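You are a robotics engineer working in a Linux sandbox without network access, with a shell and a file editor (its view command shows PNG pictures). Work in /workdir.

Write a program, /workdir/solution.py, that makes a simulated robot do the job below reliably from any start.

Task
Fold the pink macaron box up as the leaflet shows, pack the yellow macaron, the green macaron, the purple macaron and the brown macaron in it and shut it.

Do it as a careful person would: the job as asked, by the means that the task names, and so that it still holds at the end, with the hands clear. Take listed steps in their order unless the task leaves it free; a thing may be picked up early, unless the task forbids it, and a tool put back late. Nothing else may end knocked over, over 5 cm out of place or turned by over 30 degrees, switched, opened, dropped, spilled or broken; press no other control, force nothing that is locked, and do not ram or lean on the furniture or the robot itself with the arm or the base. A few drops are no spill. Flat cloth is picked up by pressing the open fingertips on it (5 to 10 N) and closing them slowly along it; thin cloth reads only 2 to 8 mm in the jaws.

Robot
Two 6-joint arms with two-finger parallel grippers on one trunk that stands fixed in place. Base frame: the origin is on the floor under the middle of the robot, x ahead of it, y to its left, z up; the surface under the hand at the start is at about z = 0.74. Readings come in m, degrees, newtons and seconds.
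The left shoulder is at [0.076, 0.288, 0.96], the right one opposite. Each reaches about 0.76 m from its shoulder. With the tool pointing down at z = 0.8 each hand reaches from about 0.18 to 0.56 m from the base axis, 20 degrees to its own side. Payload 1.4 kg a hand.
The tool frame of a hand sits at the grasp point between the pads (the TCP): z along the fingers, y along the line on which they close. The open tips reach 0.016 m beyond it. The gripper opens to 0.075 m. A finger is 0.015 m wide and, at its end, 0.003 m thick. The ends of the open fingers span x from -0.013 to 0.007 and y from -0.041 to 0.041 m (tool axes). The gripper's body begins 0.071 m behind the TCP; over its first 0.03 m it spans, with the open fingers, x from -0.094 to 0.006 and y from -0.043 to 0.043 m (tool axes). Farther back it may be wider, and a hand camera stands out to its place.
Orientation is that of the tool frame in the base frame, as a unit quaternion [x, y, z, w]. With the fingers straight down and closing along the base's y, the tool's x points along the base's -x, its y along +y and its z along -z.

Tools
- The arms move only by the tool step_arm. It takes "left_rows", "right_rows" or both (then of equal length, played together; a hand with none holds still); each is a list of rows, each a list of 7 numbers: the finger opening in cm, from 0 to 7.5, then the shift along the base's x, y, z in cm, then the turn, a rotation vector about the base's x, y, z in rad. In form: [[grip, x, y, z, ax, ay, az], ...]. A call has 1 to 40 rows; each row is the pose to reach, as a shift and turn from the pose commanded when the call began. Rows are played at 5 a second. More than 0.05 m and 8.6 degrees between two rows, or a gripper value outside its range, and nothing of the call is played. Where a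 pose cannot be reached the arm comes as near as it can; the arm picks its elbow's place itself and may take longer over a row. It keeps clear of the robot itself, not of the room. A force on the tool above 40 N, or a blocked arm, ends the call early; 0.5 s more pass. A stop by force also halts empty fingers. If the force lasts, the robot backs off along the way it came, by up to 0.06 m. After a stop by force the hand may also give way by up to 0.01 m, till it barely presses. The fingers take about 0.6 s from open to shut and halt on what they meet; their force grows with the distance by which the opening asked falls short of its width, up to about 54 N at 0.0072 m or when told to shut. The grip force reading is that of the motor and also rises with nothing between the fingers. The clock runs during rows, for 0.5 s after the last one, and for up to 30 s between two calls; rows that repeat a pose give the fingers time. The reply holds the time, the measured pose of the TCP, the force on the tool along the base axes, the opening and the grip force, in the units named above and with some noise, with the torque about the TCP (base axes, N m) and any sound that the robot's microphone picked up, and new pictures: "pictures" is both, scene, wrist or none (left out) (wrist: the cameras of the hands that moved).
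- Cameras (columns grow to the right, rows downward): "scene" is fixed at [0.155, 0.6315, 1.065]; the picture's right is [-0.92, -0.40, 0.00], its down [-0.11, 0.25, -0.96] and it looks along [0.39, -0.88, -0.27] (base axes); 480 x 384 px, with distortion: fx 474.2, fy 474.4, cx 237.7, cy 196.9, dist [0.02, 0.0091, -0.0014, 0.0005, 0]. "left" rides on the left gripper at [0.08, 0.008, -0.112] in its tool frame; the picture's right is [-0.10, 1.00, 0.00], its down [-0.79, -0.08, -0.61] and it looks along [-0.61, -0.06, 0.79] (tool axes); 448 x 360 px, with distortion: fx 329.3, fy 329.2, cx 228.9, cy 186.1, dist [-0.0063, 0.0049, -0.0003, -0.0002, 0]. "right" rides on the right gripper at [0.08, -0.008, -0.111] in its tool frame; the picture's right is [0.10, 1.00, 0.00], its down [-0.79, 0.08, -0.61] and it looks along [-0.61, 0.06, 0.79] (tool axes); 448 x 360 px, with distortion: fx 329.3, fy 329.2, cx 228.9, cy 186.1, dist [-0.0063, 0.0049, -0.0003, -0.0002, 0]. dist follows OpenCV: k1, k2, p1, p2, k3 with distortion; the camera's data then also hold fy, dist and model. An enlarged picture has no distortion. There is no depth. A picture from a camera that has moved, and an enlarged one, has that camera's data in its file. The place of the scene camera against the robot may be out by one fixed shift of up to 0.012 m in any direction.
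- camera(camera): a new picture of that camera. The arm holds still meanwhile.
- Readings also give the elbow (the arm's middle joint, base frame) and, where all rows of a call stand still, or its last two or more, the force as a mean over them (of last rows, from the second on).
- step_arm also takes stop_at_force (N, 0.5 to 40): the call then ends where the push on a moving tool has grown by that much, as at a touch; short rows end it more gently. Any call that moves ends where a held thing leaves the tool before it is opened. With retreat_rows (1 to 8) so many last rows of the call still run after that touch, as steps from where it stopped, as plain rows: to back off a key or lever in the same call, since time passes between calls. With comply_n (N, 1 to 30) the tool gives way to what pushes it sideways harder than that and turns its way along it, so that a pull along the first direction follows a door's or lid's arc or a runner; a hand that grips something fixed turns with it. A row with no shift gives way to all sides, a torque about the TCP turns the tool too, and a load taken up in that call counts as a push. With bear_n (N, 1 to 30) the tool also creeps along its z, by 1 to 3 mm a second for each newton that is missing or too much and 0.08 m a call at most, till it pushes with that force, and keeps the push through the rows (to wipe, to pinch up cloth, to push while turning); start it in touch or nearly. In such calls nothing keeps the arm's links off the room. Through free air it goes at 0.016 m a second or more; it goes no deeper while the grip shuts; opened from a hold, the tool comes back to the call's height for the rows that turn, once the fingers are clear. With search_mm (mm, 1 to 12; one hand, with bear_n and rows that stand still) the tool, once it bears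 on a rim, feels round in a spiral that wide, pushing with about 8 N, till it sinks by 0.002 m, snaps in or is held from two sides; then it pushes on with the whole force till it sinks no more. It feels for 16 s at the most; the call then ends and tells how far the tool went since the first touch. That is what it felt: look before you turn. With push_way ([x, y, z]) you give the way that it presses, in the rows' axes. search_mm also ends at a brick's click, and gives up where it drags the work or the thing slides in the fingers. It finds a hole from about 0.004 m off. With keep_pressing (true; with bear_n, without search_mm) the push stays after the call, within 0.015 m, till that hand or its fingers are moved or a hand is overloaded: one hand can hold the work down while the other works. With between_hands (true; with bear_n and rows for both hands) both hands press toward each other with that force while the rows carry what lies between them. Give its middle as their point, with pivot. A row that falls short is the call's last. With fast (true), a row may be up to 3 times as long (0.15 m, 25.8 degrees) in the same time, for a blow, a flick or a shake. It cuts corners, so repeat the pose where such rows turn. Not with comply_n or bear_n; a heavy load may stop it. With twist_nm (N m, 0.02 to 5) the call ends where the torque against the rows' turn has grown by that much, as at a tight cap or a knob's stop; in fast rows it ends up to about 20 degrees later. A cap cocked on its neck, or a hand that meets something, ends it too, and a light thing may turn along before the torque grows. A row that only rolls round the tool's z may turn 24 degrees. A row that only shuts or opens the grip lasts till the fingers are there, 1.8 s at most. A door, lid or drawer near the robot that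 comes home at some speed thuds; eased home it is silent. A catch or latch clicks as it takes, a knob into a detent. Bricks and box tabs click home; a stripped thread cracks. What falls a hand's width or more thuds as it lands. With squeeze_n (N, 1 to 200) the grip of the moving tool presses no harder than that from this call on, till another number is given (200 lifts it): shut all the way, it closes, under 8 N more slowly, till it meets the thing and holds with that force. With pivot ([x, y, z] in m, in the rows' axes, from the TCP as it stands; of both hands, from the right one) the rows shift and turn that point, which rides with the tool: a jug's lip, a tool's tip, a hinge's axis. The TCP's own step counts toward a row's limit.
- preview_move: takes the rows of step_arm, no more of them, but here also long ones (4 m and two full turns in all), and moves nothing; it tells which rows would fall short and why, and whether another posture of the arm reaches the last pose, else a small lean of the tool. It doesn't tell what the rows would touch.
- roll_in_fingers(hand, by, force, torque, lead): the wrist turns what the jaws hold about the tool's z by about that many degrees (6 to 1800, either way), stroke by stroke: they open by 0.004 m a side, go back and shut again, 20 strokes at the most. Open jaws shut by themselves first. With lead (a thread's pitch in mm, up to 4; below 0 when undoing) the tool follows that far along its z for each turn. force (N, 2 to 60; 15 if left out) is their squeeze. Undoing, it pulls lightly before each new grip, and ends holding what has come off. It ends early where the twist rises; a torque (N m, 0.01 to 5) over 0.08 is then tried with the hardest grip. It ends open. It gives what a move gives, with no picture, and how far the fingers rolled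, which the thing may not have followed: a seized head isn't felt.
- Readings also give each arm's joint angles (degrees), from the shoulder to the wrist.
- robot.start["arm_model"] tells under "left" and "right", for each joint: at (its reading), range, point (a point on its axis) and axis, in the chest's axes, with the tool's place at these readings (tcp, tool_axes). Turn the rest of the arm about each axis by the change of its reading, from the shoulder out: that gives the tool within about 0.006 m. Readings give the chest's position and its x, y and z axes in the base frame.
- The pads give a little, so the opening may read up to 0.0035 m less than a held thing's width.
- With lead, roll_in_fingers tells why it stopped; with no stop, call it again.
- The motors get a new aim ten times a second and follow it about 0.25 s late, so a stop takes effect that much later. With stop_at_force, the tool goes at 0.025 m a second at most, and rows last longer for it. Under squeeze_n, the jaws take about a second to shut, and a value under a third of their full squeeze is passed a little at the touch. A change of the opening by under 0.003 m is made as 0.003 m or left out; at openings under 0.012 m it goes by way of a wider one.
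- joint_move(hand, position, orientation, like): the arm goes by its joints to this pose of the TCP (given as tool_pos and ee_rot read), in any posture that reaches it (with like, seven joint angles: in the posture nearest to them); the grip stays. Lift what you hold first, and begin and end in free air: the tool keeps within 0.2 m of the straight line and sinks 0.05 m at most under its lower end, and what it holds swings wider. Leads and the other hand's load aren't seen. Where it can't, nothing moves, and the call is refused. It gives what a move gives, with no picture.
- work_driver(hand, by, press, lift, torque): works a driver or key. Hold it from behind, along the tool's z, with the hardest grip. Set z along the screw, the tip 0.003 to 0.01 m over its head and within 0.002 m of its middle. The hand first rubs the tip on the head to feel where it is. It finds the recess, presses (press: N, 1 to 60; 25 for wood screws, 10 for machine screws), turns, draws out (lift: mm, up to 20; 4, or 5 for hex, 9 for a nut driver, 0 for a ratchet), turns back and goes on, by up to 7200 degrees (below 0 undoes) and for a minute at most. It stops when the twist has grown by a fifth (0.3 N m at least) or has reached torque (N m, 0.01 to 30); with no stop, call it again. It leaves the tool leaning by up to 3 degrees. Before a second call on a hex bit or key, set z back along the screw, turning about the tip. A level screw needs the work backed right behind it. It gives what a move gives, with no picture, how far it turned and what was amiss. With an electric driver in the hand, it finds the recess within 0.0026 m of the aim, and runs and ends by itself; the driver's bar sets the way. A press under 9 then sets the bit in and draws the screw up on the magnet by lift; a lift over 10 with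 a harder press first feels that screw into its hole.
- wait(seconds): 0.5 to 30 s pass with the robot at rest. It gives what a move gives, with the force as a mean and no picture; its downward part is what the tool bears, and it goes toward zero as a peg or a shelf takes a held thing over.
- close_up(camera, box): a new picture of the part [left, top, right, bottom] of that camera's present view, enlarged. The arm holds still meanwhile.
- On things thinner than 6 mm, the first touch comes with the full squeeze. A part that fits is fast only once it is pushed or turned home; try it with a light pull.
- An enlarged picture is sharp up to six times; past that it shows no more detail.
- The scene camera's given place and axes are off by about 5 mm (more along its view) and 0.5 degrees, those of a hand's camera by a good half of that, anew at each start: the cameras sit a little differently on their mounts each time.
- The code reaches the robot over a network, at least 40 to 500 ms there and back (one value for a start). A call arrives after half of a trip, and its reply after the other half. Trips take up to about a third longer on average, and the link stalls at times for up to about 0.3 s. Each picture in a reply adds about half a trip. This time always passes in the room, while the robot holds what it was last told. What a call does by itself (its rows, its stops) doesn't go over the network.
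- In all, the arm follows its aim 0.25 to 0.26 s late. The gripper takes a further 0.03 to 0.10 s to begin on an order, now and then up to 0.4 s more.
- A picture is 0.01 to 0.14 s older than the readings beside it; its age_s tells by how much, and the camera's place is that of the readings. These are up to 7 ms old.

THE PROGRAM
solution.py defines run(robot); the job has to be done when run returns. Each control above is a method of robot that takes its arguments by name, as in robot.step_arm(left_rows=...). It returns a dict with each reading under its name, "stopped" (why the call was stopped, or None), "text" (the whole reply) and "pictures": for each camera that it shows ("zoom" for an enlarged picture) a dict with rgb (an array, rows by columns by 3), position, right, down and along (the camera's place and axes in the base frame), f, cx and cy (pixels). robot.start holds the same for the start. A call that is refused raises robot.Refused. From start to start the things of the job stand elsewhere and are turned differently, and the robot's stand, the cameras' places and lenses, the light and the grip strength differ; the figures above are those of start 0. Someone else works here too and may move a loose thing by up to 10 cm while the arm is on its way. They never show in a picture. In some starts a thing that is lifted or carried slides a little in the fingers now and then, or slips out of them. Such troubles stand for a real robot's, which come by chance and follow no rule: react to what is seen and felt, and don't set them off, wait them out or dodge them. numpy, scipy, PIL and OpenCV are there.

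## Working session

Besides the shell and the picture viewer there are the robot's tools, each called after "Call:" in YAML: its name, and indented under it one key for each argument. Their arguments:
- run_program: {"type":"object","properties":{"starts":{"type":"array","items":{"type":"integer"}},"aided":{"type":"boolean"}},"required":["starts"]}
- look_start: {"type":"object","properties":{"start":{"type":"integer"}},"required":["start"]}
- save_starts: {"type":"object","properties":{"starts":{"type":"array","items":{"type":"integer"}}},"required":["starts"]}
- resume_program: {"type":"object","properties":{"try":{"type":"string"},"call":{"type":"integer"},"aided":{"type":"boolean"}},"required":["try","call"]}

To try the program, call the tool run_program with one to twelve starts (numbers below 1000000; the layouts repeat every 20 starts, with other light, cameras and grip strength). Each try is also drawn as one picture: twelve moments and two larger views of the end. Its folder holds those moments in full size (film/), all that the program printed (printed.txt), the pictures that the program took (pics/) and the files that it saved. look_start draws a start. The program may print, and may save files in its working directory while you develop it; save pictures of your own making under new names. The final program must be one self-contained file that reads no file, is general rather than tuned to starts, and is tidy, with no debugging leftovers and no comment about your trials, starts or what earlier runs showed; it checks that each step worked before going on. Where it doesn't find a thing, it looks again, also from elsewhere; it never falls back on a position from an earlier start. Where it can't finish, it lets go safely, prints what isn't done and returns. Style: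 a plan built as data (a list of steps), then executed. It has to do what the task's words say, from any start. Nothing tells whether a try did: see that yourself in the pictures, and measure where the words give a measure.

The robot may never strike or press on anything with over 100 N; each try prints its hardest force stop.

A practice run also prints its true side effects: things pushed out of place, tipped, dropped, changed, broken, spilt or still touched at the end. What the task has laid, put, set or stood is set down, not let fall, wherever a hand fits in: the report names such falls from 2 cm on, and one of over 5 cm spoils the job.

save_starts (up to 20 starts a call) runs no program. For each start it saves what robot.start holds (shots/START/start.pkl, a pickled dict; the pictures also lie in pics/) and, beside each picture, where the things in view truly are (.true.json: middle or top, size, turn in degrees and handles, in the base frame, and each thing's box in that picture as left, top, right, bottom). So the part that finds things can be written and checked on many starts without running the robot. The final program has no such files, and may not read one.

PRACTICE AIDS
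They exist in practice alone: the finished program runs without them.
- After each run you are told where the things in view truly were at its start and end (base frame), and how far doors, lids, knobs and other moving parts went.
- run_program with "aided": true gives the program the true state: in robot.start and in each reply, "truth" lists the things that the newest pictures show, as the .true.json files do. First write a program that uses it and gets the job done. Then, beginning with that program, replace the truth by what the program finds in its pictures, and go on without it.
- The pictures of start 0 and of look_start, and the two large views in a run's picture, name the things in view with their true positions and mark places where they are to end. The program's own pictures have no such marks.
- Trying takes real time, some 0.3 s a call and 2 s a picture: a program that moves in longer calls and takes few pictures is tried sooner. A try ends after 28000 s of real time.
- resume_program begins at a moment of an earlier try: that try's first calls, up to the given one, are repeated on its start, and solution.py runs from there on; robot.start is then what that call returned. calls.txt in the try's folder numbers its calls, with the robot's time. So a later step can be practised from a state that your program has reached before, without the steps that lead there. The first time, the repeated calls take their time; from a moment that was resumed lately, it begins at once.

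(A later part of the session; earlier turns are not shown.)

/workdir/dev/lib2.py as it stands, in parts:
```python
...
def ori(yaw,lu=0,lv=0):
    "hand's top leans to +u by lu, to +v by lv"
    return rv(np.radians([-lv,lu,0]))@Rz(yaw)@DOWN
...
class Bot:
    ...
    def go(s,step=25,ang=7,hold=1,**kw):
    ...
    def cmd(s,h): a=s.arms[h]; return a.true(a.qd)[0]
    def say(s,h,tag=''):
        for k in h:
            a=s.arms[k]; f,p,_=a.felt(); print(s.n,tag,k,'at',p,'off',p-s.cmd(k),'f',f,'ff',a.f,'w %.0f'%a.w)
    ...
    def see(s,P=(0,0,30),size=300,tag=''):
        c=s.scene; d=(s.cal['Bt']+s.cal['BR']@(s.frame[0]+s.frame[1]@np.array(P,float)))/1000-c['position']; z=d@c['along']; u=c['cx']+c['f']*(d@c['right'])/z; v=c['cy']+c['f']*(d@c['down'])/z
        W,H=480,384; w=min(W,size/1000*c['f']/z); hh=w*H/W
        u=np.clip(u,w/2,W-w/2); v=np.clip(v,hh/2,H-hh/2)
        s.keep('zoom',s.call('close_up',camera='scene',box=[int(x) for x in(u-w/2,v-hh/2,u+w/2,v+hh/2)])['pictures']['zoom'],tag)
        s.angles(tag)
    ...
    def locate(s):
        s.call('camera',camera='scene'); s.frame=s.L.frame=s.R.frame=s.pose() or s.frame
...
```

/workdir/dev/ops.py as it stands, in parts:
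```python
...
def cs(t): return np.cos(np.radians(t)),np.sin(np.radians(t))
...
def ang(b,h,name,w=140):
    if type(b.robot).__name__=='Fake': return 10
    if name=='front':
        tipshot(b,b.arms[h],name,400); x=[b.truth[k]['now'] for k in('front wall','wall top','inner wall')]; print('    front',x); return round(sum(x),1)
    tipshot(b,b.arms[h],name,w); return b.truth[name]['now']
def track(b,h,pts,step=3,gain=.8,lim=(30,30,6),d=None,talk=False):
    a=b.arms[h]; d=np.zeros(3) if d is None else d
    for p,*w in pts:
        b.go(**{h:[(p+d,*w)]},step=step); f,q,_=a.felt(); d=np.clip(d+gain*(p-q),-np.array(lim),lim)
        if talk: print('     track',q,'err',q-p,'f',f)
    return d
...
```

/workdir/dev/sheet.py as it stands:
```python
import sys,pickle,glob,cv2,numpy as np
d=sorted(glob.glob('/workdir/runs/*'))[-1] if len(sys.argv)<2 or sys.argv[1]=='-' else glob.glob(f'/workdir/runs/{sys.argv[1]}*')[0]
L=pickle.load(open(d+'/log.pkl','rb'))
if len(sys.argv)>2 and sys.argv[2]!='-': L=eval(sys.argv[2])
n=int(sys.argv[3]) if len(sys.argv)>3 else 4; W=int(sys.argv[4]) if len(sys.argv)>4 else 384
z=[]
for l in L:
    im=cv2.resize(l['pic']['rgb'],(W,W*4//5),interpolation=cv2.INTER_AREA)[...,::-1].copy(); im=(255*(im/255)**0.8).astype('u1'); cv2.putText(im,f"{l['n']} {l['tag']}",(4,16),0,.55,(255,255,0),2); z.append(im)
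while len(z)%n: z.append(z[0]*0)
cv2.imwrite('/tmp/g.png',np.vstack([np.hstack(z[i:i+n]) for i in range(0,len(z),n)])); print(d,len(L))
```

Call:
resume_program:
  try: "033_start2"
  call: 220
  aided: true

```text
start 2: the program ran to its end; ended at 416 s after 30 calls; force stops 0; side effects: none; picture: runs/036_start2/film.png
truly, at the start (base frame, m): pink macaron box middle [0.332, -0.008, 0.741], turned -173.0 degrees; macaron middle [0.535, 0.101, 0.757], turned 91.0 degrees; pink macaron box inside top [0.332, -0.009, 0.743], turned -173.0 degrees; macaron middle [0.537, 0.021, 0.757], turned 131.0 degrees; macaron middle [0.538, -0.059, 0.757], turned 171.0 degrees; macaron middle [0.54, -0.139, 0.757], turned -149.0 degrees; pink macaron box back wall middle [0.343, -0.108, 0.741], turned to -0.0 degrees (shut 90.0, open 0.0); pink macaron box right back ear middle [0.249, -0.118, 0.741], turned to 0.0 degrees (shut 90.0, open 0.0); pink macaron box lid middle [0.355, -0.203, 0.741], turned to 0.0 degrees (shut 90.0, open 0.0); pink macaron box right lid wing middle [0.27, -0.216, 0.741], turned to 0.0 degrees (shut 90.0, open 0.0); pink macaron box right side middle [0.237, -0.019, 0.741], turned to -0.0 degrees (shut 90.0, open 0.0); pink macaron box left back ear middle [0.438, -0.096, 0.741], turned to 0.0 degrees (shut 90.0, open 0.0); pink macaron box left lid wing middle [0.44, -0.196, 0.741], turned to 0.0 degrees (shut 90.0, open 0.0); pink macaron box right front ear middle [0.225, 0.083, 0.741], turned to -0.0 degrees (shut 90.0, open 0.0); pink macaron box left side middle [0.427, 0.003, 0.741], turned to -0.0 degrees (shut 90.0, open 0.0); pink macaron box front wall middle [0.32, 0.092, 0.741], turned to -0.0 degrees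 (shut 90.0, open 0.0)
truly, at the end (base frame, m): pink macaron box middle [0.36, 0.007, 0.741], turned -177.0 degrees; macaron middle [0.535, 0.101, 0.757], turned 91.0 degrees; pink macaron box inside top [0.36, 0.006, 0.743], turned -177.0 degrees; macaron middle [0.537, 0.021, 0.757], turned 131.0 degrees; macaron middle [0.538, -0.059, 0.757], turned 171.0 degrees; macaron middle [0.54, -0.139, 0.757], turned -149.0 degrees; pink macaron box inner wall middle [0.356, 0.095, 0.796], turned to 71.1 degrees (shut 90.0, open 0.0); pink macaron box right back ear middle [0.319, -0.073, 0.766], turned to 79.5 degrees (shut 90.0, open 0.0); pink macaron box wall top middle [0.355, 0.115, 0.782], turned to 32.2 degrees (shut 90.0, open 0.0); pink macaron box right side middle [0.289, 0.004, 0.766], turned to 89.3 degrees (shut 90.0, open 0.0); pink macaron box right front ear middle [0.314, 0.08, 0.766], turned to 86.6 degrees (shut 90.0, open 0.0); pink macaron box front wall middle [0.356, 0.1, 0.76], turned to 49.6 degrees (shut 90.0, open 0.0); pink macaron box back wall middle [0.365, -0.093, 0.741], turned to -0.0 degrees (shut 90.0, open 0.0); pink macaron box left back ear middle [0.411, -0.069, 0.767], turned to 78.2 degrees (shut 90.0, open 0.0); pink macaron box left front ear middle [0.4, 0.086, 0.767], turned to 84.4 degrees (shut 90.0, open 0.0); pink macaron box left side middle [0.433, 0.011, 0.766], turned to 86.7 degrees (shut 90.0, open 0.0)
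truly, parts that move: pink macaron box back wall turns from 90 (shut) to 0 (open) degrees: -0 at the start, -0 to 0.4 on the way, -0 at the end; pink macaron box right back ear turns from 90 (shut) to 0 (open) degrees: 0 at the start, 0 to 79.8 on the way, 79.5 at the end; pink macaron box lid turns from 90 (shut) to 0 (open) degrees: 0 at the start, -0.2 to 0 on the way, -0 at the end; pink macaron box right lid wing turns from 90 (shut) to 0 (open) degrees: 0 at the start, 0 to 0 on the way, 0 at the end; pink macaron box right side turns from 90 (shut) to 0 (open) degrees: -0 at the start, -0 to 90.5 on the way, 89.3 at the end; pink macaron box left back ear turns from 90 (shut) to 0 (open) degrees: 0 at the start, 0 to 78.5 on the way, 78.2 at the end; pink macaron box left lid wing turns from 90 (shut) to 0 (open) degrees: 0 at the start, 0 to 0 on the way, 0 at the end; pink macaron box right front ear turns from 90 (shut) to 0 (open) degrees: -0 at the start, -0 to 90 on the way, 86.6 at the end
   ! 221 stopped in row 6 (left hand): the held thing left the tool; the commanded pose is now the measured one
    front [90.4, 48.0, 121.5]
223 259.9 L at [-9.9 69.4 17.9] off [ 0.1 -0.7  0.9] f [-1.  -0.1 -4.3] ff [0. 0. 0.] w 15
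2.5
   ! 224 stopped in row 4 (left hand): the held thing left the tool; the commanded pose is now the measured one
    front [90.4, 54.4, 120.6]
226 265.4 L at [-6.9 70.2 17.4] off [ 3.1 -1.8  0.4] f [-3.8  2.2  0.2] ff [0. 0. 0.] w 12
2.8
   ! 227 stopped in row 5 (left hand): the held thing left the tool; the commanded pose is now the measured one
    front [90.5, 57.6, 120.2]
229 268.3 L at [-11.3  76.4  17.8] off [-1.3  2.9  0.8] f [ 3.4 -3.6  1.7] ff [0. 0. 0.] w 10
5.1
    front [90.5, 58.8, 120.5]
231 269.8 L at [-12.7  75.3  17.4] off [-2.7  2.2  0.4] f [ 3.9 -3.  -0.9] ff [0. 0. 0.] w 8
47.2
   232  box 1 2 -0.2 tilt 0 rbe=80 rs=88 lbe=78 rfe=90 ls=88 fw=90 lfe~90 wt=59 iw=120
    front [51.6, 32.2, 71.1]
   235  box 1 4 -0.4 tilt 0 rbe=80 rs=88 lbe=78 rfe=86 ls=87 fw=52 lfe~90 wt=32 iw=71
    front [49.3, 34.6, 82.3]
    front [51.3, 35.6, 87.5]
239 174.4 L at [-11.6  71.   53.2] off [-1.6 -2.   1.2] f [ -1.1   0.9 -11. ] ff [ 0.  0. -3.] w 0
    front [51.3, 35.6, 87.5]
241 174.4 L at [-11.2  70.6  53. ] off [-1.1 -2.4  1. ] f [ -1.8   1.4 -14.9] ff [ 0.  0. -6.] w 0
    front [51.3, 35.6, 87.5]
243 174.4 L at [-14.   72.4  52.8] off [-4.  -0.6  0.8] f [  1.4  -1.2 -17.1] ff [  0.   0. -10.] w 0
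    front [51.3, 35.6, 87.6]
245 174.5 L at [-12.8  70.8  52.5] off [-2.8 -2.2  0.5] f [ -1.3   0.9 -20.9] ff [  0.   0. -15.] w 0
    front [51.4, 35.6, 87.6]
247 174.6 L at [-14.7  71.9  51.6] off [-4.7 -1.1 -0.4] f [  0.    0.6 -23.1] ff [  0.   0. -20.] w 0
    front [49.6, 32.2, 71.1]
   250  box 1 4 -0.6 tilt 0 rbe=80 rs=89 lbe=78 rfe=87 ls=87 fw=50 lfe~90 wt=32 iw=71
```

```bash
cd /workdir/dev; ./pr 60; python3 sheet.py - - 4 400
```

```text
   ! 221 stopped in row 6 (left hand): the held thing left the tool; the commanded pose is now the measured one
    front [90.4, 48.0, 121.5]
223 259.9 L at [-9.9 69.4 17.9] off [ 0.1 -0.7  0.9] f [-1.  -0.1 -4.3] ff [0. 0. 0.] w 15
2.5
   ! 224 stopped in row 4 (left hand): the held thing left the tool; the commanded pose is now the measured one
    front [90.4, 54.4, 120.6]
226 265.4 L at [-6.9 70.2 17.4] off [ 3.1 -1.8  0.4] f [-3.8  2.2  0.2] ff [0. 0. 0.] w 12
2.8
   ! 227 stopped in row 5 (left hand): the held thing left the tool; the commanded pose is now the measured one
    front [90.5, 57.6, 120.2]
229 268.3 L at [-11.3  76.4  17.8] off [-1.3  2.9  0.8] f [ 3.4 -3.6  1.7] ff [0. 0. 0.] w 10
5.1
    front [90.5, 58.8, 120.5]
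231 269.8 L at [-12.7  75.3  17.4] off [-2.7  2.2  0.4] f [ 3.9 -3.  -0.9] ff [0. 0. 0.] w 8
47.2
   232  box 1 2 -0.2 tilt 0 rbe=80 rs=88 lbe=78 rfe=90 ls=88 fw=90 lfe~90 wt=59 iw=120
    front [51.6, 32.2, 71.1]
   235  box 1 4 -0.4 tilt 0 rbe=80 rs=88 lbe=78 rfe=86 ls=87 fw=52 lfe~90 wt=32 iw=71
    front [49.3, 34.6, 82.3]
    front [51.3, 35.6, 87.5]
239 174.4 L at [-11.6  71.   53.2] off [-1.6 -2.   1.2] f [ -1.1   0.9 -11. ] ff [ 0.  0. -3.] w 0
    front [51.3, 35.6, 87.5]
241 174.4 L at [-11.2  70.6  53. ] off [-1.1 -2.4  1. ] f [ -1.8   1.4 -14.9] ff [ 0.  0. -6.] w 0
    front [51.3, 35.6, 87.5]
243 174.4 L at [-14.   72.4  52.8] off [-4.  -0.6  0.8] f [  1.4  -1.2 -17.1] ff [  0.   0. -10.] w 0
    front [51.3, 35.6, 87.6]
245 174.5 L at [-12.8  70.8  52.5] off [-2.8 -2.2  0.5] f [ -1.3   0.9 -20.9] ff [  0.   0. -15.] w 0
    front [51.4, 35.6, 87.6]
247 174.6 L at [-14.7  71.9  51.6] off [-4.7 -1.1 -0.4] f [  0.    0.6 -23.1] ff [  0.   0. -20.] w 0
    front [49.6, 32.2, 71.1]
   250  box 1 4 -0.6 tilt 0 rbe=80 rs=89 lbe=78 rfe=87 ls=87 fw=50 lfe~90 wt=32 iw=71
/workdir/runs/036_start2 15
```

```bash
cd /workdir/dev
cat > e14.py <<'P'
def front3(b):
    h='L'; b.L.tip=np.array([0,0,16.]); O=ori(0,-5,0); b.locate()
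    def Q(vi,vo,z,f=(0,0)): return (np.array([-10,(vi+vo)/2,z]),O,vo-vi,(0,*f))
    def T(t,vo,f,wt):
        C,S=cs(t); c,s=cs(wt); v=76.5-6.8*s-31*S+1.5*C+np.interp(t,[60,100],[3,0]); return Q(v,max(v,vo),49.6+6.8*c+31*C+1.5*S,(-f*C,-f*S))
    b.go(L=[Q(150,150,105),Q(150,150,62),Q(125,125,68,(-2,0)),Q(100,100,80,(-3,0)),T(10,0,3,10)],step=6); b.say('L',ang(b,h,'front')); d=None
    for t,vo,f in((35,65,4),(60,65,4),(80,65,5),(88,65,6)):
        d=track(b,h,[T(t,vo,f,t*.43)],d=d,lim=(0,12,4)); b.say('L',(t,ang(b,h,'front')))
    b.see((0,60,40),220)
    for f,z in((12,55),(19,53.5),(26,52)):
        b.go(L=[(Q(41,64,z)[0]+d*[0,1,0],O,23,(0,0,-f))],step=2,hold=2); b.say('L',(f,ang(b,h,'front')))
    b.see((0,60,40),220)
    for t,vo,f in((85,64,3),(85,86,3),(105,88,4),(120,84,4),(135,80,3),(150,78,2),(160,78,1)):
        d=track(b,h,[T(t,vo,f,min(90,t*.6))],d=d,lim=(0,12,4)); b.say('L',(t,ang(b,h,'front')))
        if t in(135,): b.see((0,60,40),220)
    p=b.cmd('L'); b.go(L=[(p+[0,5,0],O,0)],step=20,hold=5); b.say('L',ang(b,h,'front')); b.see((0,60,40),220)
    b.go(L=[Q(60,86,20),Q(60,86,75)],step=8); ang(b,h,'front'); b.see((0,60,40),220)
def main(b):
    front3(b)
P
RES="033 201" ./mk ops.py e14.py
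```

```text
calls 224
```

Call:
resume_program:
  try: "033_start2"
  call: 201
  aided: true

```text
start 2: the program ran to its end; ended at 404 s after 40 calls; force stops 0; side effects: mac box is still touched; mac box inner is still touched; picture: runs/037_start2/film.png
truly, at the start (base frame, m): pink macaron box middle [0.332, -0.008, 0.741], turned -173.0 degrees; macaron middle [0.535, 0.101, 0.757], turned 91.0 degrees; pink macaron box inside top [0.332, -0.009, 0.743], turned -173.0 degrees; macaron middle [0.537, 0.021, 0.757], turned 131.0 degrees; macaron middle [0.538, -0.059, 0.757], turned 171.0 degrees; macaron middle [0.54, -0.139, 0.757], turned -149.0 degrees; pink macaron box back wall middle [0.343, -0.108, 0.741], turned to -0.0 degrees (shut 90.0, open 0.0); pink macaron box right back ear middle [0.249, -0.118, 0.741], turned to 0.0 degrees (shut 90.0, open 0.0); pink macaron box lid middle [0.355, -0.203, 0.741], turned to 0.0 degrees (shut 90.0, open 0.0); pink macaron box right lid wing middle [0.27, -0.216, 0.741], turned to 0.0 degrees (shut 90.0, open 0.0); pink macaron box right side middle [0.237, -0.019, 0.741], turned to -0.0 degrees (shut 90.0, open 0.0); pink macaron box left back ear middle [0.438, -0.096, 0.741], turned to 0.0 degrees (shut 90.0, open 0.0); pink macaron box left lid wing middle [0.44, -0.196, 0.741], turned to 0.0 degrees (shut 90.0, open 0.0); pink macaron box right front ear middle [0.225, 0.083, 0.741], turned to -0.0 degrees (shut 90.0, open 0.0); pink macaron box left side middle [0.427, 0.003, 0.741], turned to -0.0 degrees (shut 90.0, open 0.0); pink macaron box front wall middle [0.32, 0.092, 0.741], turned to -0.0 degrees (shut 90.0, open 0.0)
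truly, at the end (base frame, m): pink macaron box middle [0.359, 0.004, 0.741], turned -176.0 degrees; macaron middle [0.535, 0.101, 0.757], turned 91.0 degrees; pink macaron box inside top [0.359, 0.002, 0.743], turned -176.0 degrees; macaron middle [0.537, 0.021, 0.757], turned 131.0 degrees; macaron middle [0.538, -0.059, 0.757], turned 171.0 degrees; macaron middle [0.54, -0.139, 0.757], turned -149.0 degrees; pink macaron box inner wall middle [0.353, 0.105, 0.793], turned to 17.6 degrees (shut 90.0, open 0.0); pink macaron box right back ear middle [0.317, -0.077, 0.768], turned to 79.8 degrees (shut 90.0, open 0.0); pink macaron box right side middle [0.286, -0.001, 0.766], turned to 85.0 degrees (shut 90.0, open 0.0); pink macaron box right front ear middle [0.309, 0.08, 0.768], turned to 79.2 degrees (shut 90.0, open 0.0); pink macaron box wall top middle [0.352, 0.12, 0.771], turned to 75.2 degrees (shut 90.0, open 0.0); pink macaron box front wall middle [0.353, 0.101, 0.755], turned to 32.8 degrees (shut 90.0, open 0.0); pink macaron box back wall middle [0.366, -0.097, 0.741], turned to 0.3 degrees (shut 90.0, open 0.0); pink macaron box left front ear middle [0.4, 0.085, 0.768], turned to 80.9 degrees (shut 90.0, open 0.0); pink macaron box left back ear middle [0.412, -0.071, 0.768], turned to 78.5 degrees (shut 90.0, open 0.0); pink macaron box left side middle [0.433, 0.009, 0.766], turned to 84.2 degrees (shut 90.0, open 0.0)
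truly, parts that move: pink macaron box back wall turns from 90 (shut) to 0 (open) degrees: -0 at the start, -0 to 0.3 on the way, 0.3 at the end; pink macaron box right back ear turns from 90 (shut) to 0 (open) degrees: 0 at the start, 0 to 79.9 on the way, 79.8 at the end; pink macaron box lid turns from 90 (shut) to 0 (open) degrees: 0 at the start, 0 to 0 on the way, 0 at the end; pink macaron box right lid wing turns from 90 (shut) to 0 (open) degrees: 0 at the start, 0 to 0 on the way, 0 at the end; pink macaron box right side turns from 90 (shut) to 0 (open) degrees: -0 at the start, -0 to 91.8 on the way, 85 at the end; pink macaron box left back ear turns from 90 (shut) to 0 (open) degrees: 0 at the start, 0 to 78.6 on the way, 78.5 at the end; pink macaron box left lid wing turns from 90 (shut) to 0 (open) degrees: 0 at the start, 0 to 0 on the way, 0 at the end; pink macaron box right front ear turns from 90 (shut) to 0 (open) degrees: -0 at the start, -0 to 97 on the way, 79.2 at the end
9 -2.1] ff [ 0.  -3.  -0.5] w 0
    front [90.1, 17.5, 22.9]
206 (35, 130.5) L at [-11.5  60.3  82.5] off [-1.4 -2.8  0.1] f [ 2.4 -3.7 -3.5] ff [ 0.  -3.3 -2.3] w 4
    front [91.1, 29.1, 32.5]
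208 (60, 152.7) L at [-10.7  56.7  72.2] off [-0.7 -3.3 -0.3] f [ 0.6 -1.2 -3.9] ff [ 0.  -2.  -3.5] w 14
    front [91.3, 40.1, 44.2]
210 (80, 175.6) L at [-12.1  55.8  60.2] off [-2.1 -1.7 -2. ] f [ 2.8 -2.7 -2.9] ff [ 0.  -0.9 -4.9] w 21
    front [91.3, 40.0, 48.0]
212 (88, 179.3) L at [-12.9  55.4  58.5] off [-2.9 -0.3 -0.7] f [ 3.1 -2.8 -7. ] ff [ 0.  -0.2 -6. ] w 21
   213  box 0 0 0.2 tilt 0 rbe=80 rs=81 lbe=78 rfe=96 ls=81 fw=91 lfe=96 wt=40 iw=48
    front [91.2, 48.6, 40.9]
215 (12, 180.7) L at [-11.3  52.7  56.6] off [-1.3 -0.4  1.6] f [ -0.8  -0.3 -18.9] ff [  0.   0. -12.] w 21
    front [88.0, 96.7, 36.2]
217 (19, 220.9) L at [-10.2  51.6  47.8] off [-0.2 -1.5 -5.7] f [ -0.4   0.8 -12.3] ff [  0.   0. -19.] w 21
    front [88.4, 97.5, 49.5]
219 (26, 235.4) L at [-11.2  49.   40.3] off [ -1.2  -4.2 -11.7] f [ 1.4  1.5 -7.2] ff [  0.   0. -26.] w 21
   220  box 0 1 0.0 tilt 0 rbe=80 rs=90 lbe=78 rfe=90 ls=90 fw=88 lfe=90 wt=98 iw=50
    front [73.5, 73.0, 31.4]
222 (85, 177.9) L at [-7.  55.1 57.9] off [ 3.   1.6 -1.1] f [-2.1  1.2 -0.5] ff [ 0.  -0.3 -3. ] w 21
    front [63.9, 63.6, 27.6]
224 (85, 155.1) L at [-6.8 61.7 57.5] off [ 3.2 -0.9 -1.6] f [-3.7  3.2  2.4] ff [ 0.  -0.3 -3. ] w 44
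    front [41.9, 82.1, 28.5]
226 (105, 152.5) L at [-13.3  78.9  45.1] off [-3.3 14.3 -2.4] f [ 2.2 -3.7 -2.9] ff [ 0.   1.  -3.9] w 48
    front [39.0, 88.4, 28.7]
228 (120, 156.1) L at [-12.9  83.7  41.4] off [-2.8 31.9  1.7] f [ 0.4 -6.3 -9. ] ff [ 0.   2.  -3.5] w 43
    front [22.8, 97.6, 27.9]
230 (135, 148.3) L at [-12.   98.8  31.1] off [-2.  47.3  2.2] f [-0.4 -9.7 -7.1] ff [ 0.   2.1 -2.1] w 34
   231  box 0 1 0.0 tilt 0 rbe=80 rs=90 lbe=78 rfe=83 ls=90 fw=23 lfe=83 wt=98 iw=28
    front [16.1, 111.4, 12.4]
233 (150, 139.9) L at [-9.8 98.2 28.3] off [ 0.2 44.8  6.7] f [ -5.3  -4.7 -16.2] ff [ 0.   1.7 -1. ] w 27
    front [0.8, 109.5, 18.4]
235 (160, 128.7) L at [-11.1 106.9  21.4] off [-1.1 51.   4.4] f [-3.2 -9.  -7. ] ff [ 0.   0.9 -0.3] w 21
    front [-0.2, 105.6, -0.4]
237 105.0 L at [-10.3 123.   26. ] off [-0.3 62.2  9. ] f [ -3.8 -11.6  -7.5] ff [0. 0. 0.] w 2
   238  box 0 1 0.0 tilt 0 rbe=80 rs=90 lbe=78 rfe=62 ls=87 lfe=81 wt=106
    front [32.8, 75.2, 17.6]
   241  box -0 1 0.6 tilt 0 rbe=80 rs=85 lbe=78 rfe=79 ls=84 fw=33 lfe=81 wt=75 iw=18
```

```bash
cd /workdir/dev; python3 sheet.py - - 4 400
```

```text
/workdir/runs/037_start2 22
```

```bash
cd /workdir/dev; cat > e14.py <<'P'
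def main(b):
    h='L'; O=ori(0,-5,0)
    def Q(vi,vo,z,f=(0,0)): return (np.array([-10,(vi+vo)/2,z]),O,vo-vi,(0,*f))
    def T(t,vo,f,wt):
        C,S=cs(t); c,s=cs(wt); v=76.5-6.8*s-27*S+1.5*C+np.interp(t,[60,100],[3,0]); return Q(v,max(v,vo),49.6+6.8*c+27*C+1.5*S,(-f*C,-f*S))
    b.go(L=[Q(46,69,58,(0,-3))],step=3); b.say('L',ang(b,h,'front'))
    b.go(L=[Q(48,112,58,(0,-3))],step=3); b.say('L',ang(b,h,'front'))
    b.go(L=[Q(48,108,48,(0,-4)),Q(48,84,40,(0,-4))],step=3); b.say('L',ang(b,h,'front')); d=None
    for t,vo,f in((135,82,3),(150,80,2),(160,79,1)):
        d=track(b,h,[T(t,vo,f,min(90,t*.6))],d=d,lim=(0,12,4)); b.say('L',(t,ang(b,h,'front')))
        if t in(135,): b.see((0,60,40),220)
    p=b.cmd('L'); b.go(L=[(p+[0,5,0],O,0)],step=20,hold=5); b.say('L',ang(b,h,'front')); b.see((0,60,40),220)
    b.go(L=[Q(60,86,22),Q(60,86,75)],step=8); ang(b,h,'front'); b.see((0,60,40),220)
P
RES="037 218" ./mk ops.py e14.py
```

```text
calls 229
```

Call:
resume_program:
  try: "037_start2"
  call: 218
  aided: true

```text
start 2: the program ran to its end; ended at 405 s after 20 calls; force stops 0; side effects: mac box is still touched; mac box inner is still touched; picture: runs/038_start2/film.png
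truly, at the start (base frame, m): pink macaron box middle [0.332, -0.008, 0.741], turned -173.0 degrees; macaron middle [0.535, 0.101, 0.757], turned 91.0 degrees; pink macaron box inside top [0.332, -0.009, 0.743], turned -173.0 degrees; macaron middle [0.537, 0.021, 0.757], turned 131.0 degrees; macaron middle [0.538, -0.059, 0.757], turned 171.0 degrees; macaron middle [0.54, -0.139, 0.757], turned -149.0 degrees; pink macaron box back wall middle [0.343, -0.108, 0.741], turned to -0.0 degrees (shut 90.0, open 0.0); pink macaron box right back ear middle [0.249, -0.118, 0.741], turned to 0.0 degrees (shut 90.0, open 0.0); pink macaron box lid middle [0.355, -0.203, 0.741], turned to 0.0 degrees (shut 90.0, open 0.0); pink macaron box right lid wing middle [0.27, -0.216, 0.741], turned to 0.0 degrees (shut 90.0, open 0.0); pink macaron box right side middle [0.237, -0.019, 0.741], turned to -0.0 degrees (shut 90.0, open 0.0); pink macaron box left back ear middle [0.438, -0.096, 0.741], turned to 0.0 degrees (shut 90.0, open 0.0); pink macaron box left lid wing middle [0.44, -0.196, 0.741], turned to 0.0 degrees (shut 90.0, open 0.0); pink macaron box right front ear middle [0.225, 0.083, 0.741], turned to -0.0 degrees (shut 90.0, open 0.0); pink macaron box left side middle [0.427, 0.003, 0.741], turned to -0.0 degrees (shut 90.0, open 0.0); pink macaron box front wall middle [0.32, 0.092, 0.741], turned to -0.0 degrees (shut 90.0, open 0.0)
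truly, at the end (base frame, m): pink macaron box middle [0.36, 0.005, 0.741], turned -177.0 degrees; macaron middle [0.535, 0.101, 0.757], turned 91.0 degrees; pink macaron box inside top [0.36, 0.003, 0.743], turned -177.0 degrees; macaron middle [0.537, 0.021, 0.757], turned 131.0 degrees; macaron middle [0.538, -0.059, 0.757], turned 171.0 degrees; macaron middle [0.54, -0.139, 0.757], turned -149.0 degrees; pink macaron box inner wall middle [0.355, 0.088, 0.814], turned to 20.8 degrees (shut 90.0, open 0.0); pink macaron box wall top middle [0.354, 0.099, 0.79], turned to 26.5 degrees (shut 90.0, open 0.0); pink macaron box right back ear middle [0.319, -0.076, 0.766], turned to 79.8 degrees (shut 90.0, open 0.0); pink macaron box right side middle [0.288, 0.0, 0.766], turned to 88.1 degrees (shut 90.0, open 0.0); pink macaron box front wall middle [0.355, 0.09, 0.764], turned to 67.8 degrees (shut 90.0, open 0.0); pink macaron box right front ear middle [0.312, 0.076, 0.766], turned to 87.6 degrees (shut 90.0, open 0.0); pink macaron box back wall middle [0.366, -0.096, 0.742], turned to 0.2 degrees (shut 90.0, open 0.0); pink macaron box left front ear middle [0.4, 0.082, 0.768], turned to 86.3 degrees (shut 90.0, open 0.0); pink macaron box left back ear middle [0.412, -0.071, 0.768], turned to 78.5 degrees (shut 90.0, open 0.0); pink macaron box left side middle [0.433, 0.009, 0.766], turned to 84.9 degrees (shut 90.0, open 0.0)
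truly, parts that move: pink macaron box back wall turns from 90 (shut) to 0 (open) degrees: -0 at the start, -0 to 0.2 on the way, 0.2 at the end; pink macaron box right back ear turns from 90 (shut) to 0 (open) degrees: 0 at the start, 0 to 79.8 on the way, 79.8 at the end; pink macaron box lid turns from 90 (shut) to 0 (open) degrees: 0 at the start, 0 to 0 on the way, 0 at the end; pink macaron box right lid wing turns from 90 (shut) to 0 (open) degrees: 0 at the start, 0 to 0 on the way, 0 at the end; pink macaron box right side turns from 90 (shut) to 0 (open) degrees: -0 at the start, -0 to 90 on the way, 88.1 at the end; pink macaron box left back ear turns from 90 (shut) to 0 (open) degrees: 0 at the start, 0 to 78.6 on the way, 78.5 at the end; pink macaron box left lid wing turns from 90 (shut) to 0 (open) degrees: 0 at the start, 0 to 0 on the way, 0 at the end; pink macaron box right front ear turns from 90 (shut) to 0 (open) degrees: -0 at the start, -0 to 97 on the way, 87.6 at the end
    front [69.8, 77.6, 32.2]
220 179.6 L at [-8.  59.5 55.3] off [ 2.   2.  -2.7] f [-1.   0.3  1.1] ff [ 0.  0. -3.] w 24
    front [51.8, 53.3, 25.0]
222 130.1 L at [-7.4 77.4 56.1] off [ 2.6 -2.6 -1.9] f [-4.3  4.3  2.2] ff [ 0.  0. -3.] w 64
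    front [68.2, 45.9, 22.1]
224 136.2 L at [-13.9  79.4  38.2] off [-3.8 13.4 -1.8] f [ 2.4 -4.9 -2.8] ff [ 0.  0. -4.] w 36
    front [68.5, 41.8, 20.2]
226 (135, 130.5) L at [-12.9  80.2  30.4] off [-2.9 14.3 -2.2] f [-0.3 -1.5 -0.4] ff [ 0.   2.1 -2.1] w 32
   227  box 0 1 0.0 tilt 0 rbe=80 rs=89 lbe=78 rfe=88 ls=85 fw=68 lfe=87 wt=42 iw=20
   ! 228 stopped in row 5 (left hand): the held thing left the tool; the commanded pose is now the measured one
    front [79.7, 29.6, 16.0]
230 (150, 125.3) L at [-13.4  74.5  27.9] off [-3.4 18.5 -0.8] f [-1.9 -1.9 -4.2] ff [ 0.   1.7 -1. ] w 26
    front [82.6, 23.2, 12.6]
232 (160, 118.4) L at [-14.1  77.   25.2] off [-4.1 19.9 -0.6] f [-0.2 -4.2 -2.1] ff [ 0.   0.9 -0.3] w 19
    front [90.4, 1.5, 11.1]
234 103.0 L at [-13.4  73.8  27.9] off [-3.3 11.8  2.1] f [-2.1 -1.2 -1.9] ff [0. 0. 0.] w 6
   235  box 0 1 0.2 tilt 0 rbe=80 rs=88 lbe=78 rfe=90 ls=85 fw=90 lfe=90 wt=2 iw=11
    front [67.9, 26.5, 20.8]
   238  box 0 1 0.2 tilt 0 rbe=80 rs=88 lbe=78 rfe=88 ls=85 fw=68 lfe=86 wt=26 iw=21
```

```bash
cd /workdir/dev; python3 sheet.py - - 4 400
```

```text
/workdir/runs/038_start2 11
```

```bash
cd /workdir/dev; cat > e14.py <<'P'
def main(b):
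    h='L'; O=ori(0,-5,0)
    def Q(vi,vo,z,f=(0,0)): return (np.array([-10,(vi+vo)/2,z]),O,vo-vi,(0,*f))
    b.go(L=[Q(46,69,55,(0,-3)),Q(68,91,60,(0,-2))],step=3); b.say('L',ang(b,h,'front'))
    b.go(L=[Q(70,120,60,(0,-2))],step=3); b.say('L',ang(b,h,'front')); d=None
    for w in (Q(60,108,50,(0,-3)),Q(53,90,40,(0,-4)),Q(52,80,32,(0,-4)),Q(57,79,26,(0,-3)),Q(60,79,22,(0,-2))):
        d=track(b,h,[w],d=d,lim=(0,12,4)); b.say('L',ang(b,h,'front'))
    b.see((0,60,40),220)
    p=b.cmd('L'); b.go(L=[(p+[0,4,0],O,0)],step=20,hold=5); b.say('L',ang(b,h,'front')); b.see((0,60,40),220)
    b.go(L=[Q(60,86,22),Q(60,86,75)],step=8); ang(b,h,'front'); b.see((0,60,40),220)
P
RES="037 218" ./mk ops.py e14.py
```

```text
calls 230
```

Call:
resume_program:
  try: "037_start2"
  call: 218
  aided: true

```text
start 2: the program ran to its end; ended at 396 s after 10 calls; force stops 1, the hardest at 41 N; side effects: mac box is still touched; mac box inner is still touched; picture: runs/039_start2/film.png
truly, at the start (base frame, m): pink macaron box middle [0.332, -0.008, 0.741], turned -173.0 degrees; macaron middle [0.535, 0.101, 0.757], turned 91.0 degrees; pink macaron box inside top [0.332, -0.009, 0.743], turned -173.0 degrees; macaron middle [0.537, 0.021, 0.757], turned 131.0 degrees; macaron middle [0.538, -0.059, 0.757], turned 171.0 degrees; macaron middle [0.54, -0.139, 0.757], turned -149.0 degrees; pink macaron box back wall middle [0.343, -0.108, 0.741], turned to -0.0 degrees (shut 90.0, open 0.0); pink macaron box right back ear middle [0.249, -0.118, 0.741], turned to 0.0 degrees (shut 90.0, open 0.0); pink macaron box lid middle [0.355, -0.203, 0.741], turned to 0.0 degrees (shut 90.0, open 0.0); pink macaron box right lid wing middle [0.27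, -0.216, 0.741], turned to 0.0 degrees (shut 90.0, open 0.0); pink macaron box right side middle [0.237, -0.019, 0.741], turned to -0.0 degrees (shut 90.0, open 0.0); pink macaron box left back ear middle [0.438, -0.096, 0.741], turned to 0.0 degrees (shut 90.0, open 0.0); pink macaron box left lid wing middle [0.44, -0.196, 0.741], turned to 0.0 degrees (shut 90.0, open 0.0); pink macaron box right front ear middle [0.225, 0.083, 0.741], turned to -0.0 degrees (shut 90.0, open 0.0); pink macaron box left side middle [0.427, 0.003, 0.741], turned to -0.0 degrees (shut 90.0, open 0.0); pink macaron box front wall middle [0.32, 0.092, 0.741], turned to -0.0 degrees (shut 90.0, open 0.0)
truly, at the end (base frame, m): pink macaron box middle [0.36, 0.004, 0.741], turned -177.0 degrees; macaron middle [0.535, 0.101, 0.757], turned 91.0 degrees; pink macaron box inside top [0.36, 0.002, 0.743], turned -177.0 degrees; macaron middle [0.537, 0.021, 0.757], turned 131.0 degrees; macaron middle [0.538, -0.059, 0.757], turned 171.0 degrees; macaron middle [0.54, -0.139, 0.757], turned -149.0 degrees; pink macaron box inner wall middle [0.355, 0.076, 0.789], turned to 53.9 degrees (shut 90.0, open 0.0); pink macaron box wall top middle [0.354, 0.101, 0.787], turned to 65.2 degrees (shut 90.0, open 0.0); pink macaron box front wall middle [0.355, 0.092, 0.763], turned to 61.5 degrees (shut 90.0, open 0.0); pink macaron box right front ear middle [0.313, 0.069, 0.765], turned to 102.2 degrees (shut 90.0, open 0.0); pink macaron box right back ear middle [0.32, -0.076, 0.765], turned to 79.8 degrees (shut 90.0, open 0.0); pink macaron box right side middle [0.288, 0.0, 0.766], turned to 90.5 degrees (shut 90.0, open 0.0); pink macaron box left front ear middle [0.398, 0.073, 0.765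], turned to 102.5 degrees (shut 90.0, open 0.0); pink macaron box back wall middle [0.366, -0.097, 0.742], turned to 0.2 degrees (shut 90.0, open 0.0); pink macaron box left back ear middle [0.409, -0.072, 0.765], turned to 78.5 degrees (shut 90.0, open 0.0); pink macaron box left side middle [0.431, 0.008, 0.766], turned to 90.4 degrees (shut 90.0, open 0.0)
truly, parts that move: pink macaron box back wall turns from 90 (shut) to 0 (open) degrees: -0 at the start, -0 to 0.2 on the way, 0.2 at the end; pink macaron box right back ear turns from 90 (shut) to 0 (open) degrees: 0 at the start, 0 to 79.8 on the way, 79.8 at the end; pink macaron box lid turns from 90 (shut) to 0 (open) degrees: 0 at the start, -0.2 to 0 on the way, -0.2 at the end; pink macaron box right lid wing turns from 90 (shut) to 0 (open) degrees: 0 at the start, 0 to 0 on the way, 0 at the end; pink macaron box right side turns from 90 (shut) to 0 (open) degrees: -0 at the start, -0 to 90.5 on the way, 90.5 at the end; pink macaron box left back ear turns from 90 (shut) to 0 (open) degrees: 0 at the start, 0 to 78.5 on the way, 78.5 at the end; pink macaron box left lid wing turns from 90 (shut) to 0 (open) degrees: 0 at the start, 0 to 0 on the way, 0 at the end; pink macaron box right front ear turns from 90 (shut) to 0 (open) degrees: -0 at the start, -0 to 102.2 on the way, 102.2 at the end
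    front [54.9, 77.6, 32.6]
220 165.1 L at [-6.7 74.2 59.9] off [ 3.3 -5.3 -0.1] f [-4.1  4.   0.9] ff [ 0.  0. -2.] w 21
    front [53.8, 77.4, 32.5]
222 163.7 L at [-7.6 90.1 60.2] off [ 2.4 -4.9  0.2] f [-4.2  4.2  1.1] ff [ 0.  0. -2.] w 51
    front [57.8, 77.0, 40.2]
224 175.0 L at [-14.2  87.2  53.2] off [-4.2  3.2  3.2] f [  1.5  -3.  -13.3] ff [ 0.  0. -3.] w 47
    front [60.7, 65.1, 54.1]
226 179.9 L at [-16.9  82.8  48.6] off [-6.9 13.8 11.2] f [ -0.9  -5.  -31.3] ff [ 0.  0. -4.] w 38
   ! 227 stopped in row 5 (left hand): the force on the tool passed its limit at 41 N (the readings are from after the stop); the commanded pose is now the measured one
SHORT
227  L at [-13.3  74.8  52.6] off [-0.3  0.4  0.7] f [ -1.3  -1.2 -16.6] ff [0. 0. 0.] w 29
227  R at [-12.2 -18.5   6.1] off [1.1 1.8 3.3] f [ -0.2   3.9 -11.8] ff [0. 0. 0.] w 0
   228  box 0 1 0.0 tilt 0 rbe=80 rs=90 lbe=78 rfe=102 ls=90 fw=62 lfe~90 wt=65 iw=54
```

```bash
cd /workdir/dev; python3 sheet.py - - 4 400
```

```text
/workdir/runs/039_start2 5
```

View /tmp/g.png

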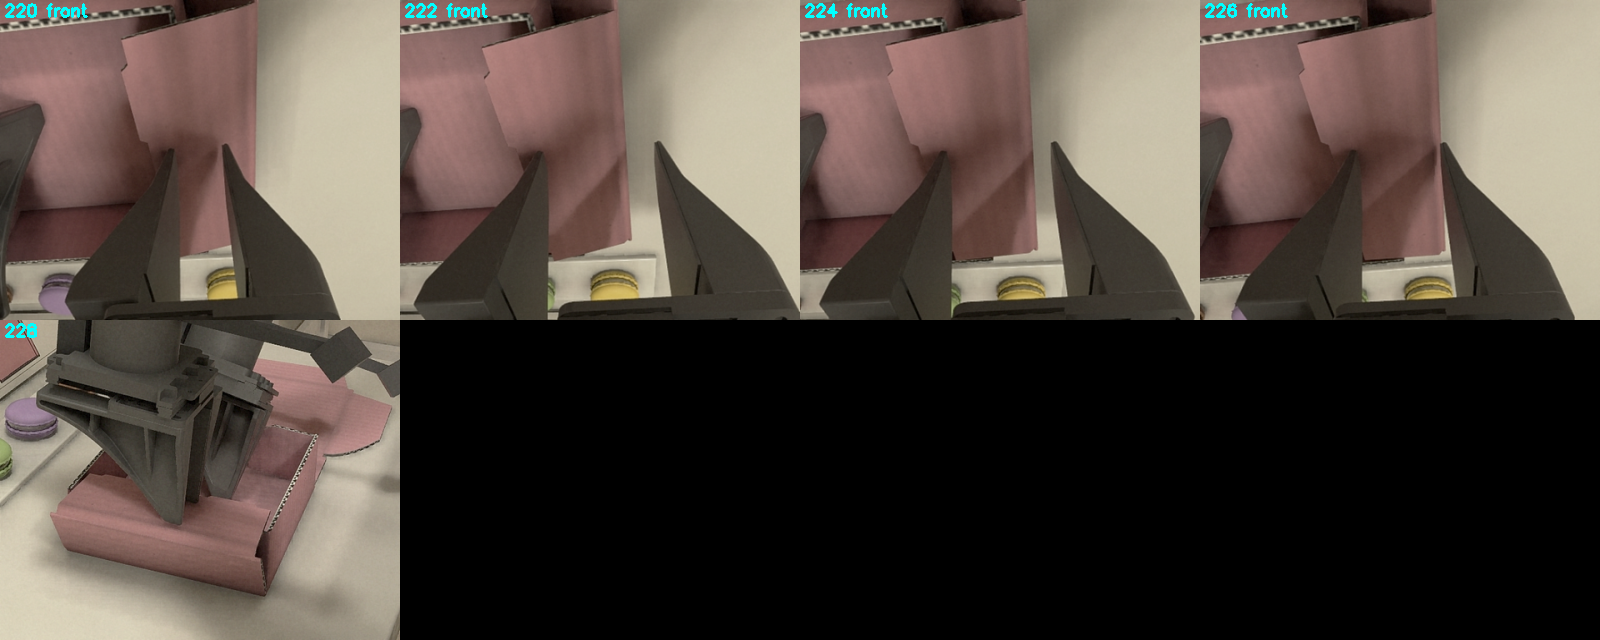

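```bash
cd /workdir/dev
cat > e14.py <<'P'
def front3(b):
    h='L'; b.L.tip=np.array([0,0,16.]); b.locate()
    def Q(v,z,g,lean,f=(0,0)): O=ori(0,-5,lean); return (np.array([-10,v,z])+O@[0,g/2,0],O,g,(0,*f))
    b.go(L=[Q(155,105,24,25),Q(155,61,24,25),Q(120,61,24,25,(-2,0)),Q(90,61,24,25,(-3,0)),Q(75,61,24,25,(-4,0))],step=6); b.say('L',ang(b,h,'front')); d=None
    for w in ((72,60,24,25,(-7,-5)),(70,58,24,25,(-8,-11)),(69,56,24,25,(-8,-16)),(67,52,24,25,(-6,-17)),(65,47,22,25,(-4,-15))):
        b.go(L=[Q(*w)],step=2); b.say('L',ang(b,h,'front'))
    b.see((0,60,40),220)
    for w in (Q(55,38,26,12,(-1,-5)),Q(56,28,24,0,(0,-3)),Q(61,22,18,0,(0,-2))):
        d=track(b,h,[w],d=d,lim=(0,12,4)); b.say('L',ang(b,h,'front'))
    b.see((0,60,40),220)
    p=b.cmd('L'); b.go(L=[(p+[0,4,0],None,0)],step=20,hold=5); b.say('L',ang(b,h,'front')); b.see((0,60,40),220)
    b.go(L=[Q(60,22,26,0),Q(60,75,26,0)],step=8); ang(b,h,'front'); b.see((0,60,40),220)
def main(b):
    front3(b)
P
RES="033 201" ./mk ops.py e14.py
```

```text
calls 217
```

Call:
resume_program:
  try: "033_start2"
  call: 201
  aided: true

```text
start 2: the program ran to its end; ended at 381 s after 16 calls; force stops 1, the hardest at 42 N; side effects: mac box is still touched; mac box inner is still touched; picture: runs/040_start2/film.png
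truly, at the start (base frame, m): pink macaron box middle [0.332, -0.008, 0.741], turned -173.0 degrees; macaron middle [0.535, 0.101, 0.757], turned 91.0 degrees; pink macaron box inside top [0.332, -0.009, 0.743], turned -173.0 degrees; macaron middle [0.537, 0.021, 0.757], turned 131.0 degrees; macaron middle [0.538, -0.059, 0.757], turned 171.0 degrees; macaron middle [0.54, -0.139, 0.757], turned -149.0 degrees; pink macaron box back wall middle [0.343, -0.108, 0.741], turned to -0.0 degrees (shut 90.0, open 0.0); pink macaron box right back ear middle [0.249, -0.118, 0.741], turned to 0.0 degrees (shut 90.0, open 0.0); pink macaron box lid middle [0.355, -0.203, 0.741], turned to 0.0 degrees (shut 90.0, open 0.0); pink macaron box right lid wing middle [0.27, -0.216, 0.741], turned to 0.0 degrees (shut 90.0, open 0.0); pink macaron box right side middle [0.237, -0.019, 0.741], turned to -0.0 degrees (shut 90.0, open 0.0); pink macaron box left back ear middle [0.438, -0.096, 0.741], turned to 0.0 degrees (shut 90.0, open 0.0); pink macaron box left lid wing middle [0.44, -0.196, 0.741], turned to 0.0 degrees (shut 90.0, open 0.0); pink macaron box right front ear middle [0.225, 0.083, 0.741], turned to -0.0 degrees (shut 90.0, open 0.0); pink macaron box left side middle [0.427, 0.003, 0.741], turned to -0.0 degrees (shut 90.0, open 0.0); pink macaron box front wall middle [0.32, 0.092, 0.741], turned to -0.0 degrees (shut 90.0, open 0.0)
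truly, at the end (base frame, m): pink macaron box middle [0.36, 0.003, 0.741], turned -177.0 degrees; macaron middle [0.535, 0.101, 0.757], turned 91.0 degrees; pink macaron box inside top [0.36, 0.002, 0.743], turned -177.0 degrees; macaron middle [0.537, 0.021, 0.757], turned 131.0 degrees; macaron middle [0.538, -0.059, 0.757], turned 171.0 degrees; macaron middle [0.54, -0.139, 0.757], turned -149.0 degrees; pink macaron box wall top middle [0.355, 0.073, 0.791], turned to 63.3 degrees (shut 90.0, open 0.0); pink macaron box inner wall middle [0.357, 0.047, 0.796], turned to 12.9 degrees (shut 90.0, open 0.0); pink macaron box front wall middle [0.355, 0.078, 0.766], turned to 93.9 degrees (shut 90.0, open 0.0); pink macaron box right front ear middle [0.306, 0.059, 0.769], turned to 119.0 degrees (shut 90.0, open 0.0); pink macaron box right back ear middle [0.315, -0.077, 0.769], turned to 79.8 degrees (shut 90.0, open 0.0); pink macaron box right side middle [0.284, -0.001, 0.765], turned to 80.7 degrees (shut 90.0, open 0.0); pink macaron box left front ear middle [0.406, 0.066, 0.769], turned to 118.0 degrees (shut 90.0, open 0.0); pink macaron box back wall middle [0.365, -0.097, 0.742], turned to 0.2 degrees (shut 90.0, open 0.0); pink macaron box left back ear middle [0.413, -0.072, 0.769], turned to 78.5 degrees (shut 90.0, open 0.0); pink macaron box left side middle [0.435, 0.008, 0.765], turned to 81.0 degrees (shut 90.0, open 0.0)
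truly, parts that move: pink macaron box back wall turns from 90 (shut) to 0 (open) degrees: -0 at the start, -0 to 0.2 on the way, 0.2 at the end; pink macaron box right back ear turns from 90 (shut) to 0 (open) degrees: 0 at the start, 0 to 79.8 on the way, 79.8 at the end; pink macaron box lid turns from 90 (shut) to 0 (open) degrees: 0 at the start, 0 to 0 on the way, 0 at the end; pink macaron box right lid wing turns from 90 (shut) to 0 (open) degrees: 0 at the start, 0 to 0 on the way, 0 at the end; pink macaron box right side turns from 90 (shut) to 0 (open) degrees: -0 at the start, -0 to 81.7 on the way, 80.7 at the end; pink macaron box left back ear turns from 90 (shut) to 0 (open) degrees: 0 at the start, 0 to 78.6 on the way, 78.5 at the end; pink macaron box left lid wing turns from 90 (shut) to 0 (open) degrees: 0 at the start, 0 to 0 on the way, 0 at the end; pink macaron box right front ear turns from 90 (shut) to 0 (open) degrees: -0 at the start, -0 to 119.2 on the way, 119 at the end
    front [91.6, 16.2, 17.2]
204 125.0 L at [-13.9  82.3  58.3] off [-4.1 -3.6  2.4] f [ 3.9 -4.1 -1.2] ff [ 0. -4.  0.] w 24
    front [93.3, 21.2, 20.9]
206 135.4 L at [-13.   78.3  57.3] off [-3.2 -4.6  2.4] f [ 1.5 -5.1 -5.8] ff [ 0. -7. -5.] w 24
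    front [93.9, 28.9, 23.7]
208 146.5 L at [-12.4  74.9  56.1] off [-2.6 -6.   3.1] f [ 0.1 -4.1 -9. ] ff [  0.  -8. -11.] w 24
    front [93.9, 50.0, 23.8]
210 167.7 L at [-12.7  70.8  53. ] off [-2.9 -9.   2.1] f [ -0.3  -1.6 -11. ] ff [  0.  -8. -16.] w 25
    front [94.1, 58.6, 17.2]
212 169.9 L at [-14.9  69.7  51.3] off [-5.1 -8.2  4.4] f [  1.2  -8.  -21.5] ff [  0.  -6. -17.] w 25
    front [94.1, 62.1, 13.3]
214 169.5 L at [-16.4  67.7  50.3] off [-6.5 -7.3  8. ] f [  0.6 -10.4 -27.3] ff [  0.  -4. -15.] w 22
   215  box 0 0 0.2 tilt 0 rbe=80 rs=80 lbe=78 rfe=119 ls=81 fw=94 lfe=118 wt=62 iw=13
   ! 216 stopped in row 5 (left hand): the force on the tool passed its limit at 42 N (the readings are from after the stop); the commanded pose is now the measured one
SHORT
216  L at [-12.1  71.6  52.2] off [ 0.6 -1.   0.9] f [ -2.9  -5.6 -17.5] ff [0. 0. 0.] w 25
216  R at [-13.1 -19.4   5.7] off [0.3 1.9 3.2] f [  0.8   3.3 -11.5] ff [0. 0. 0.] w 0
   217  box 0 0 0.2 tilt 0 rbe=80 rs=81 lbe=78 rfe=119 ls=81 fw=94 lfe=118 wt=63 iw=13
```

```bash
cd /workdir/dev; ./pr 8; python3 sheet.py - - 4 400
```

```text
    front [91.6, 16.2, 17.2]
204 125.0 L at [-13.9  82.3  58.3] off [-4.1 -3.6  2.4] f [ 3.9 -4.1 -1.2] ff [ 0. -4.  0.] w 24
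    front [93.3, 21.2, 20.9]
206 135.4 L at [-13.   78.3  57.3] off [-3.2 -4.6  2.4] f [ 1.5 -5.1 -5.8] ff [ 0. -7. -5.] w 24
    front [93.9, 28.9, 23.7]
208 146.5 L at [-12.4  74.9  56.1] off [-2.6 -6.   3.1] f [ 0.1 -4.1 -9. ] ff [  0.  -8. -11.] w 24
    front [93.9, 50.0, 23.8]
210 167.7 L at [-12.7  70.8  53. ] off [-2.9 -9.   2.1] f [ -0.3  -1.6 -11. ] ff [  0.  -8. -16.] w 25
/workdir/runs/040_start2 8
```

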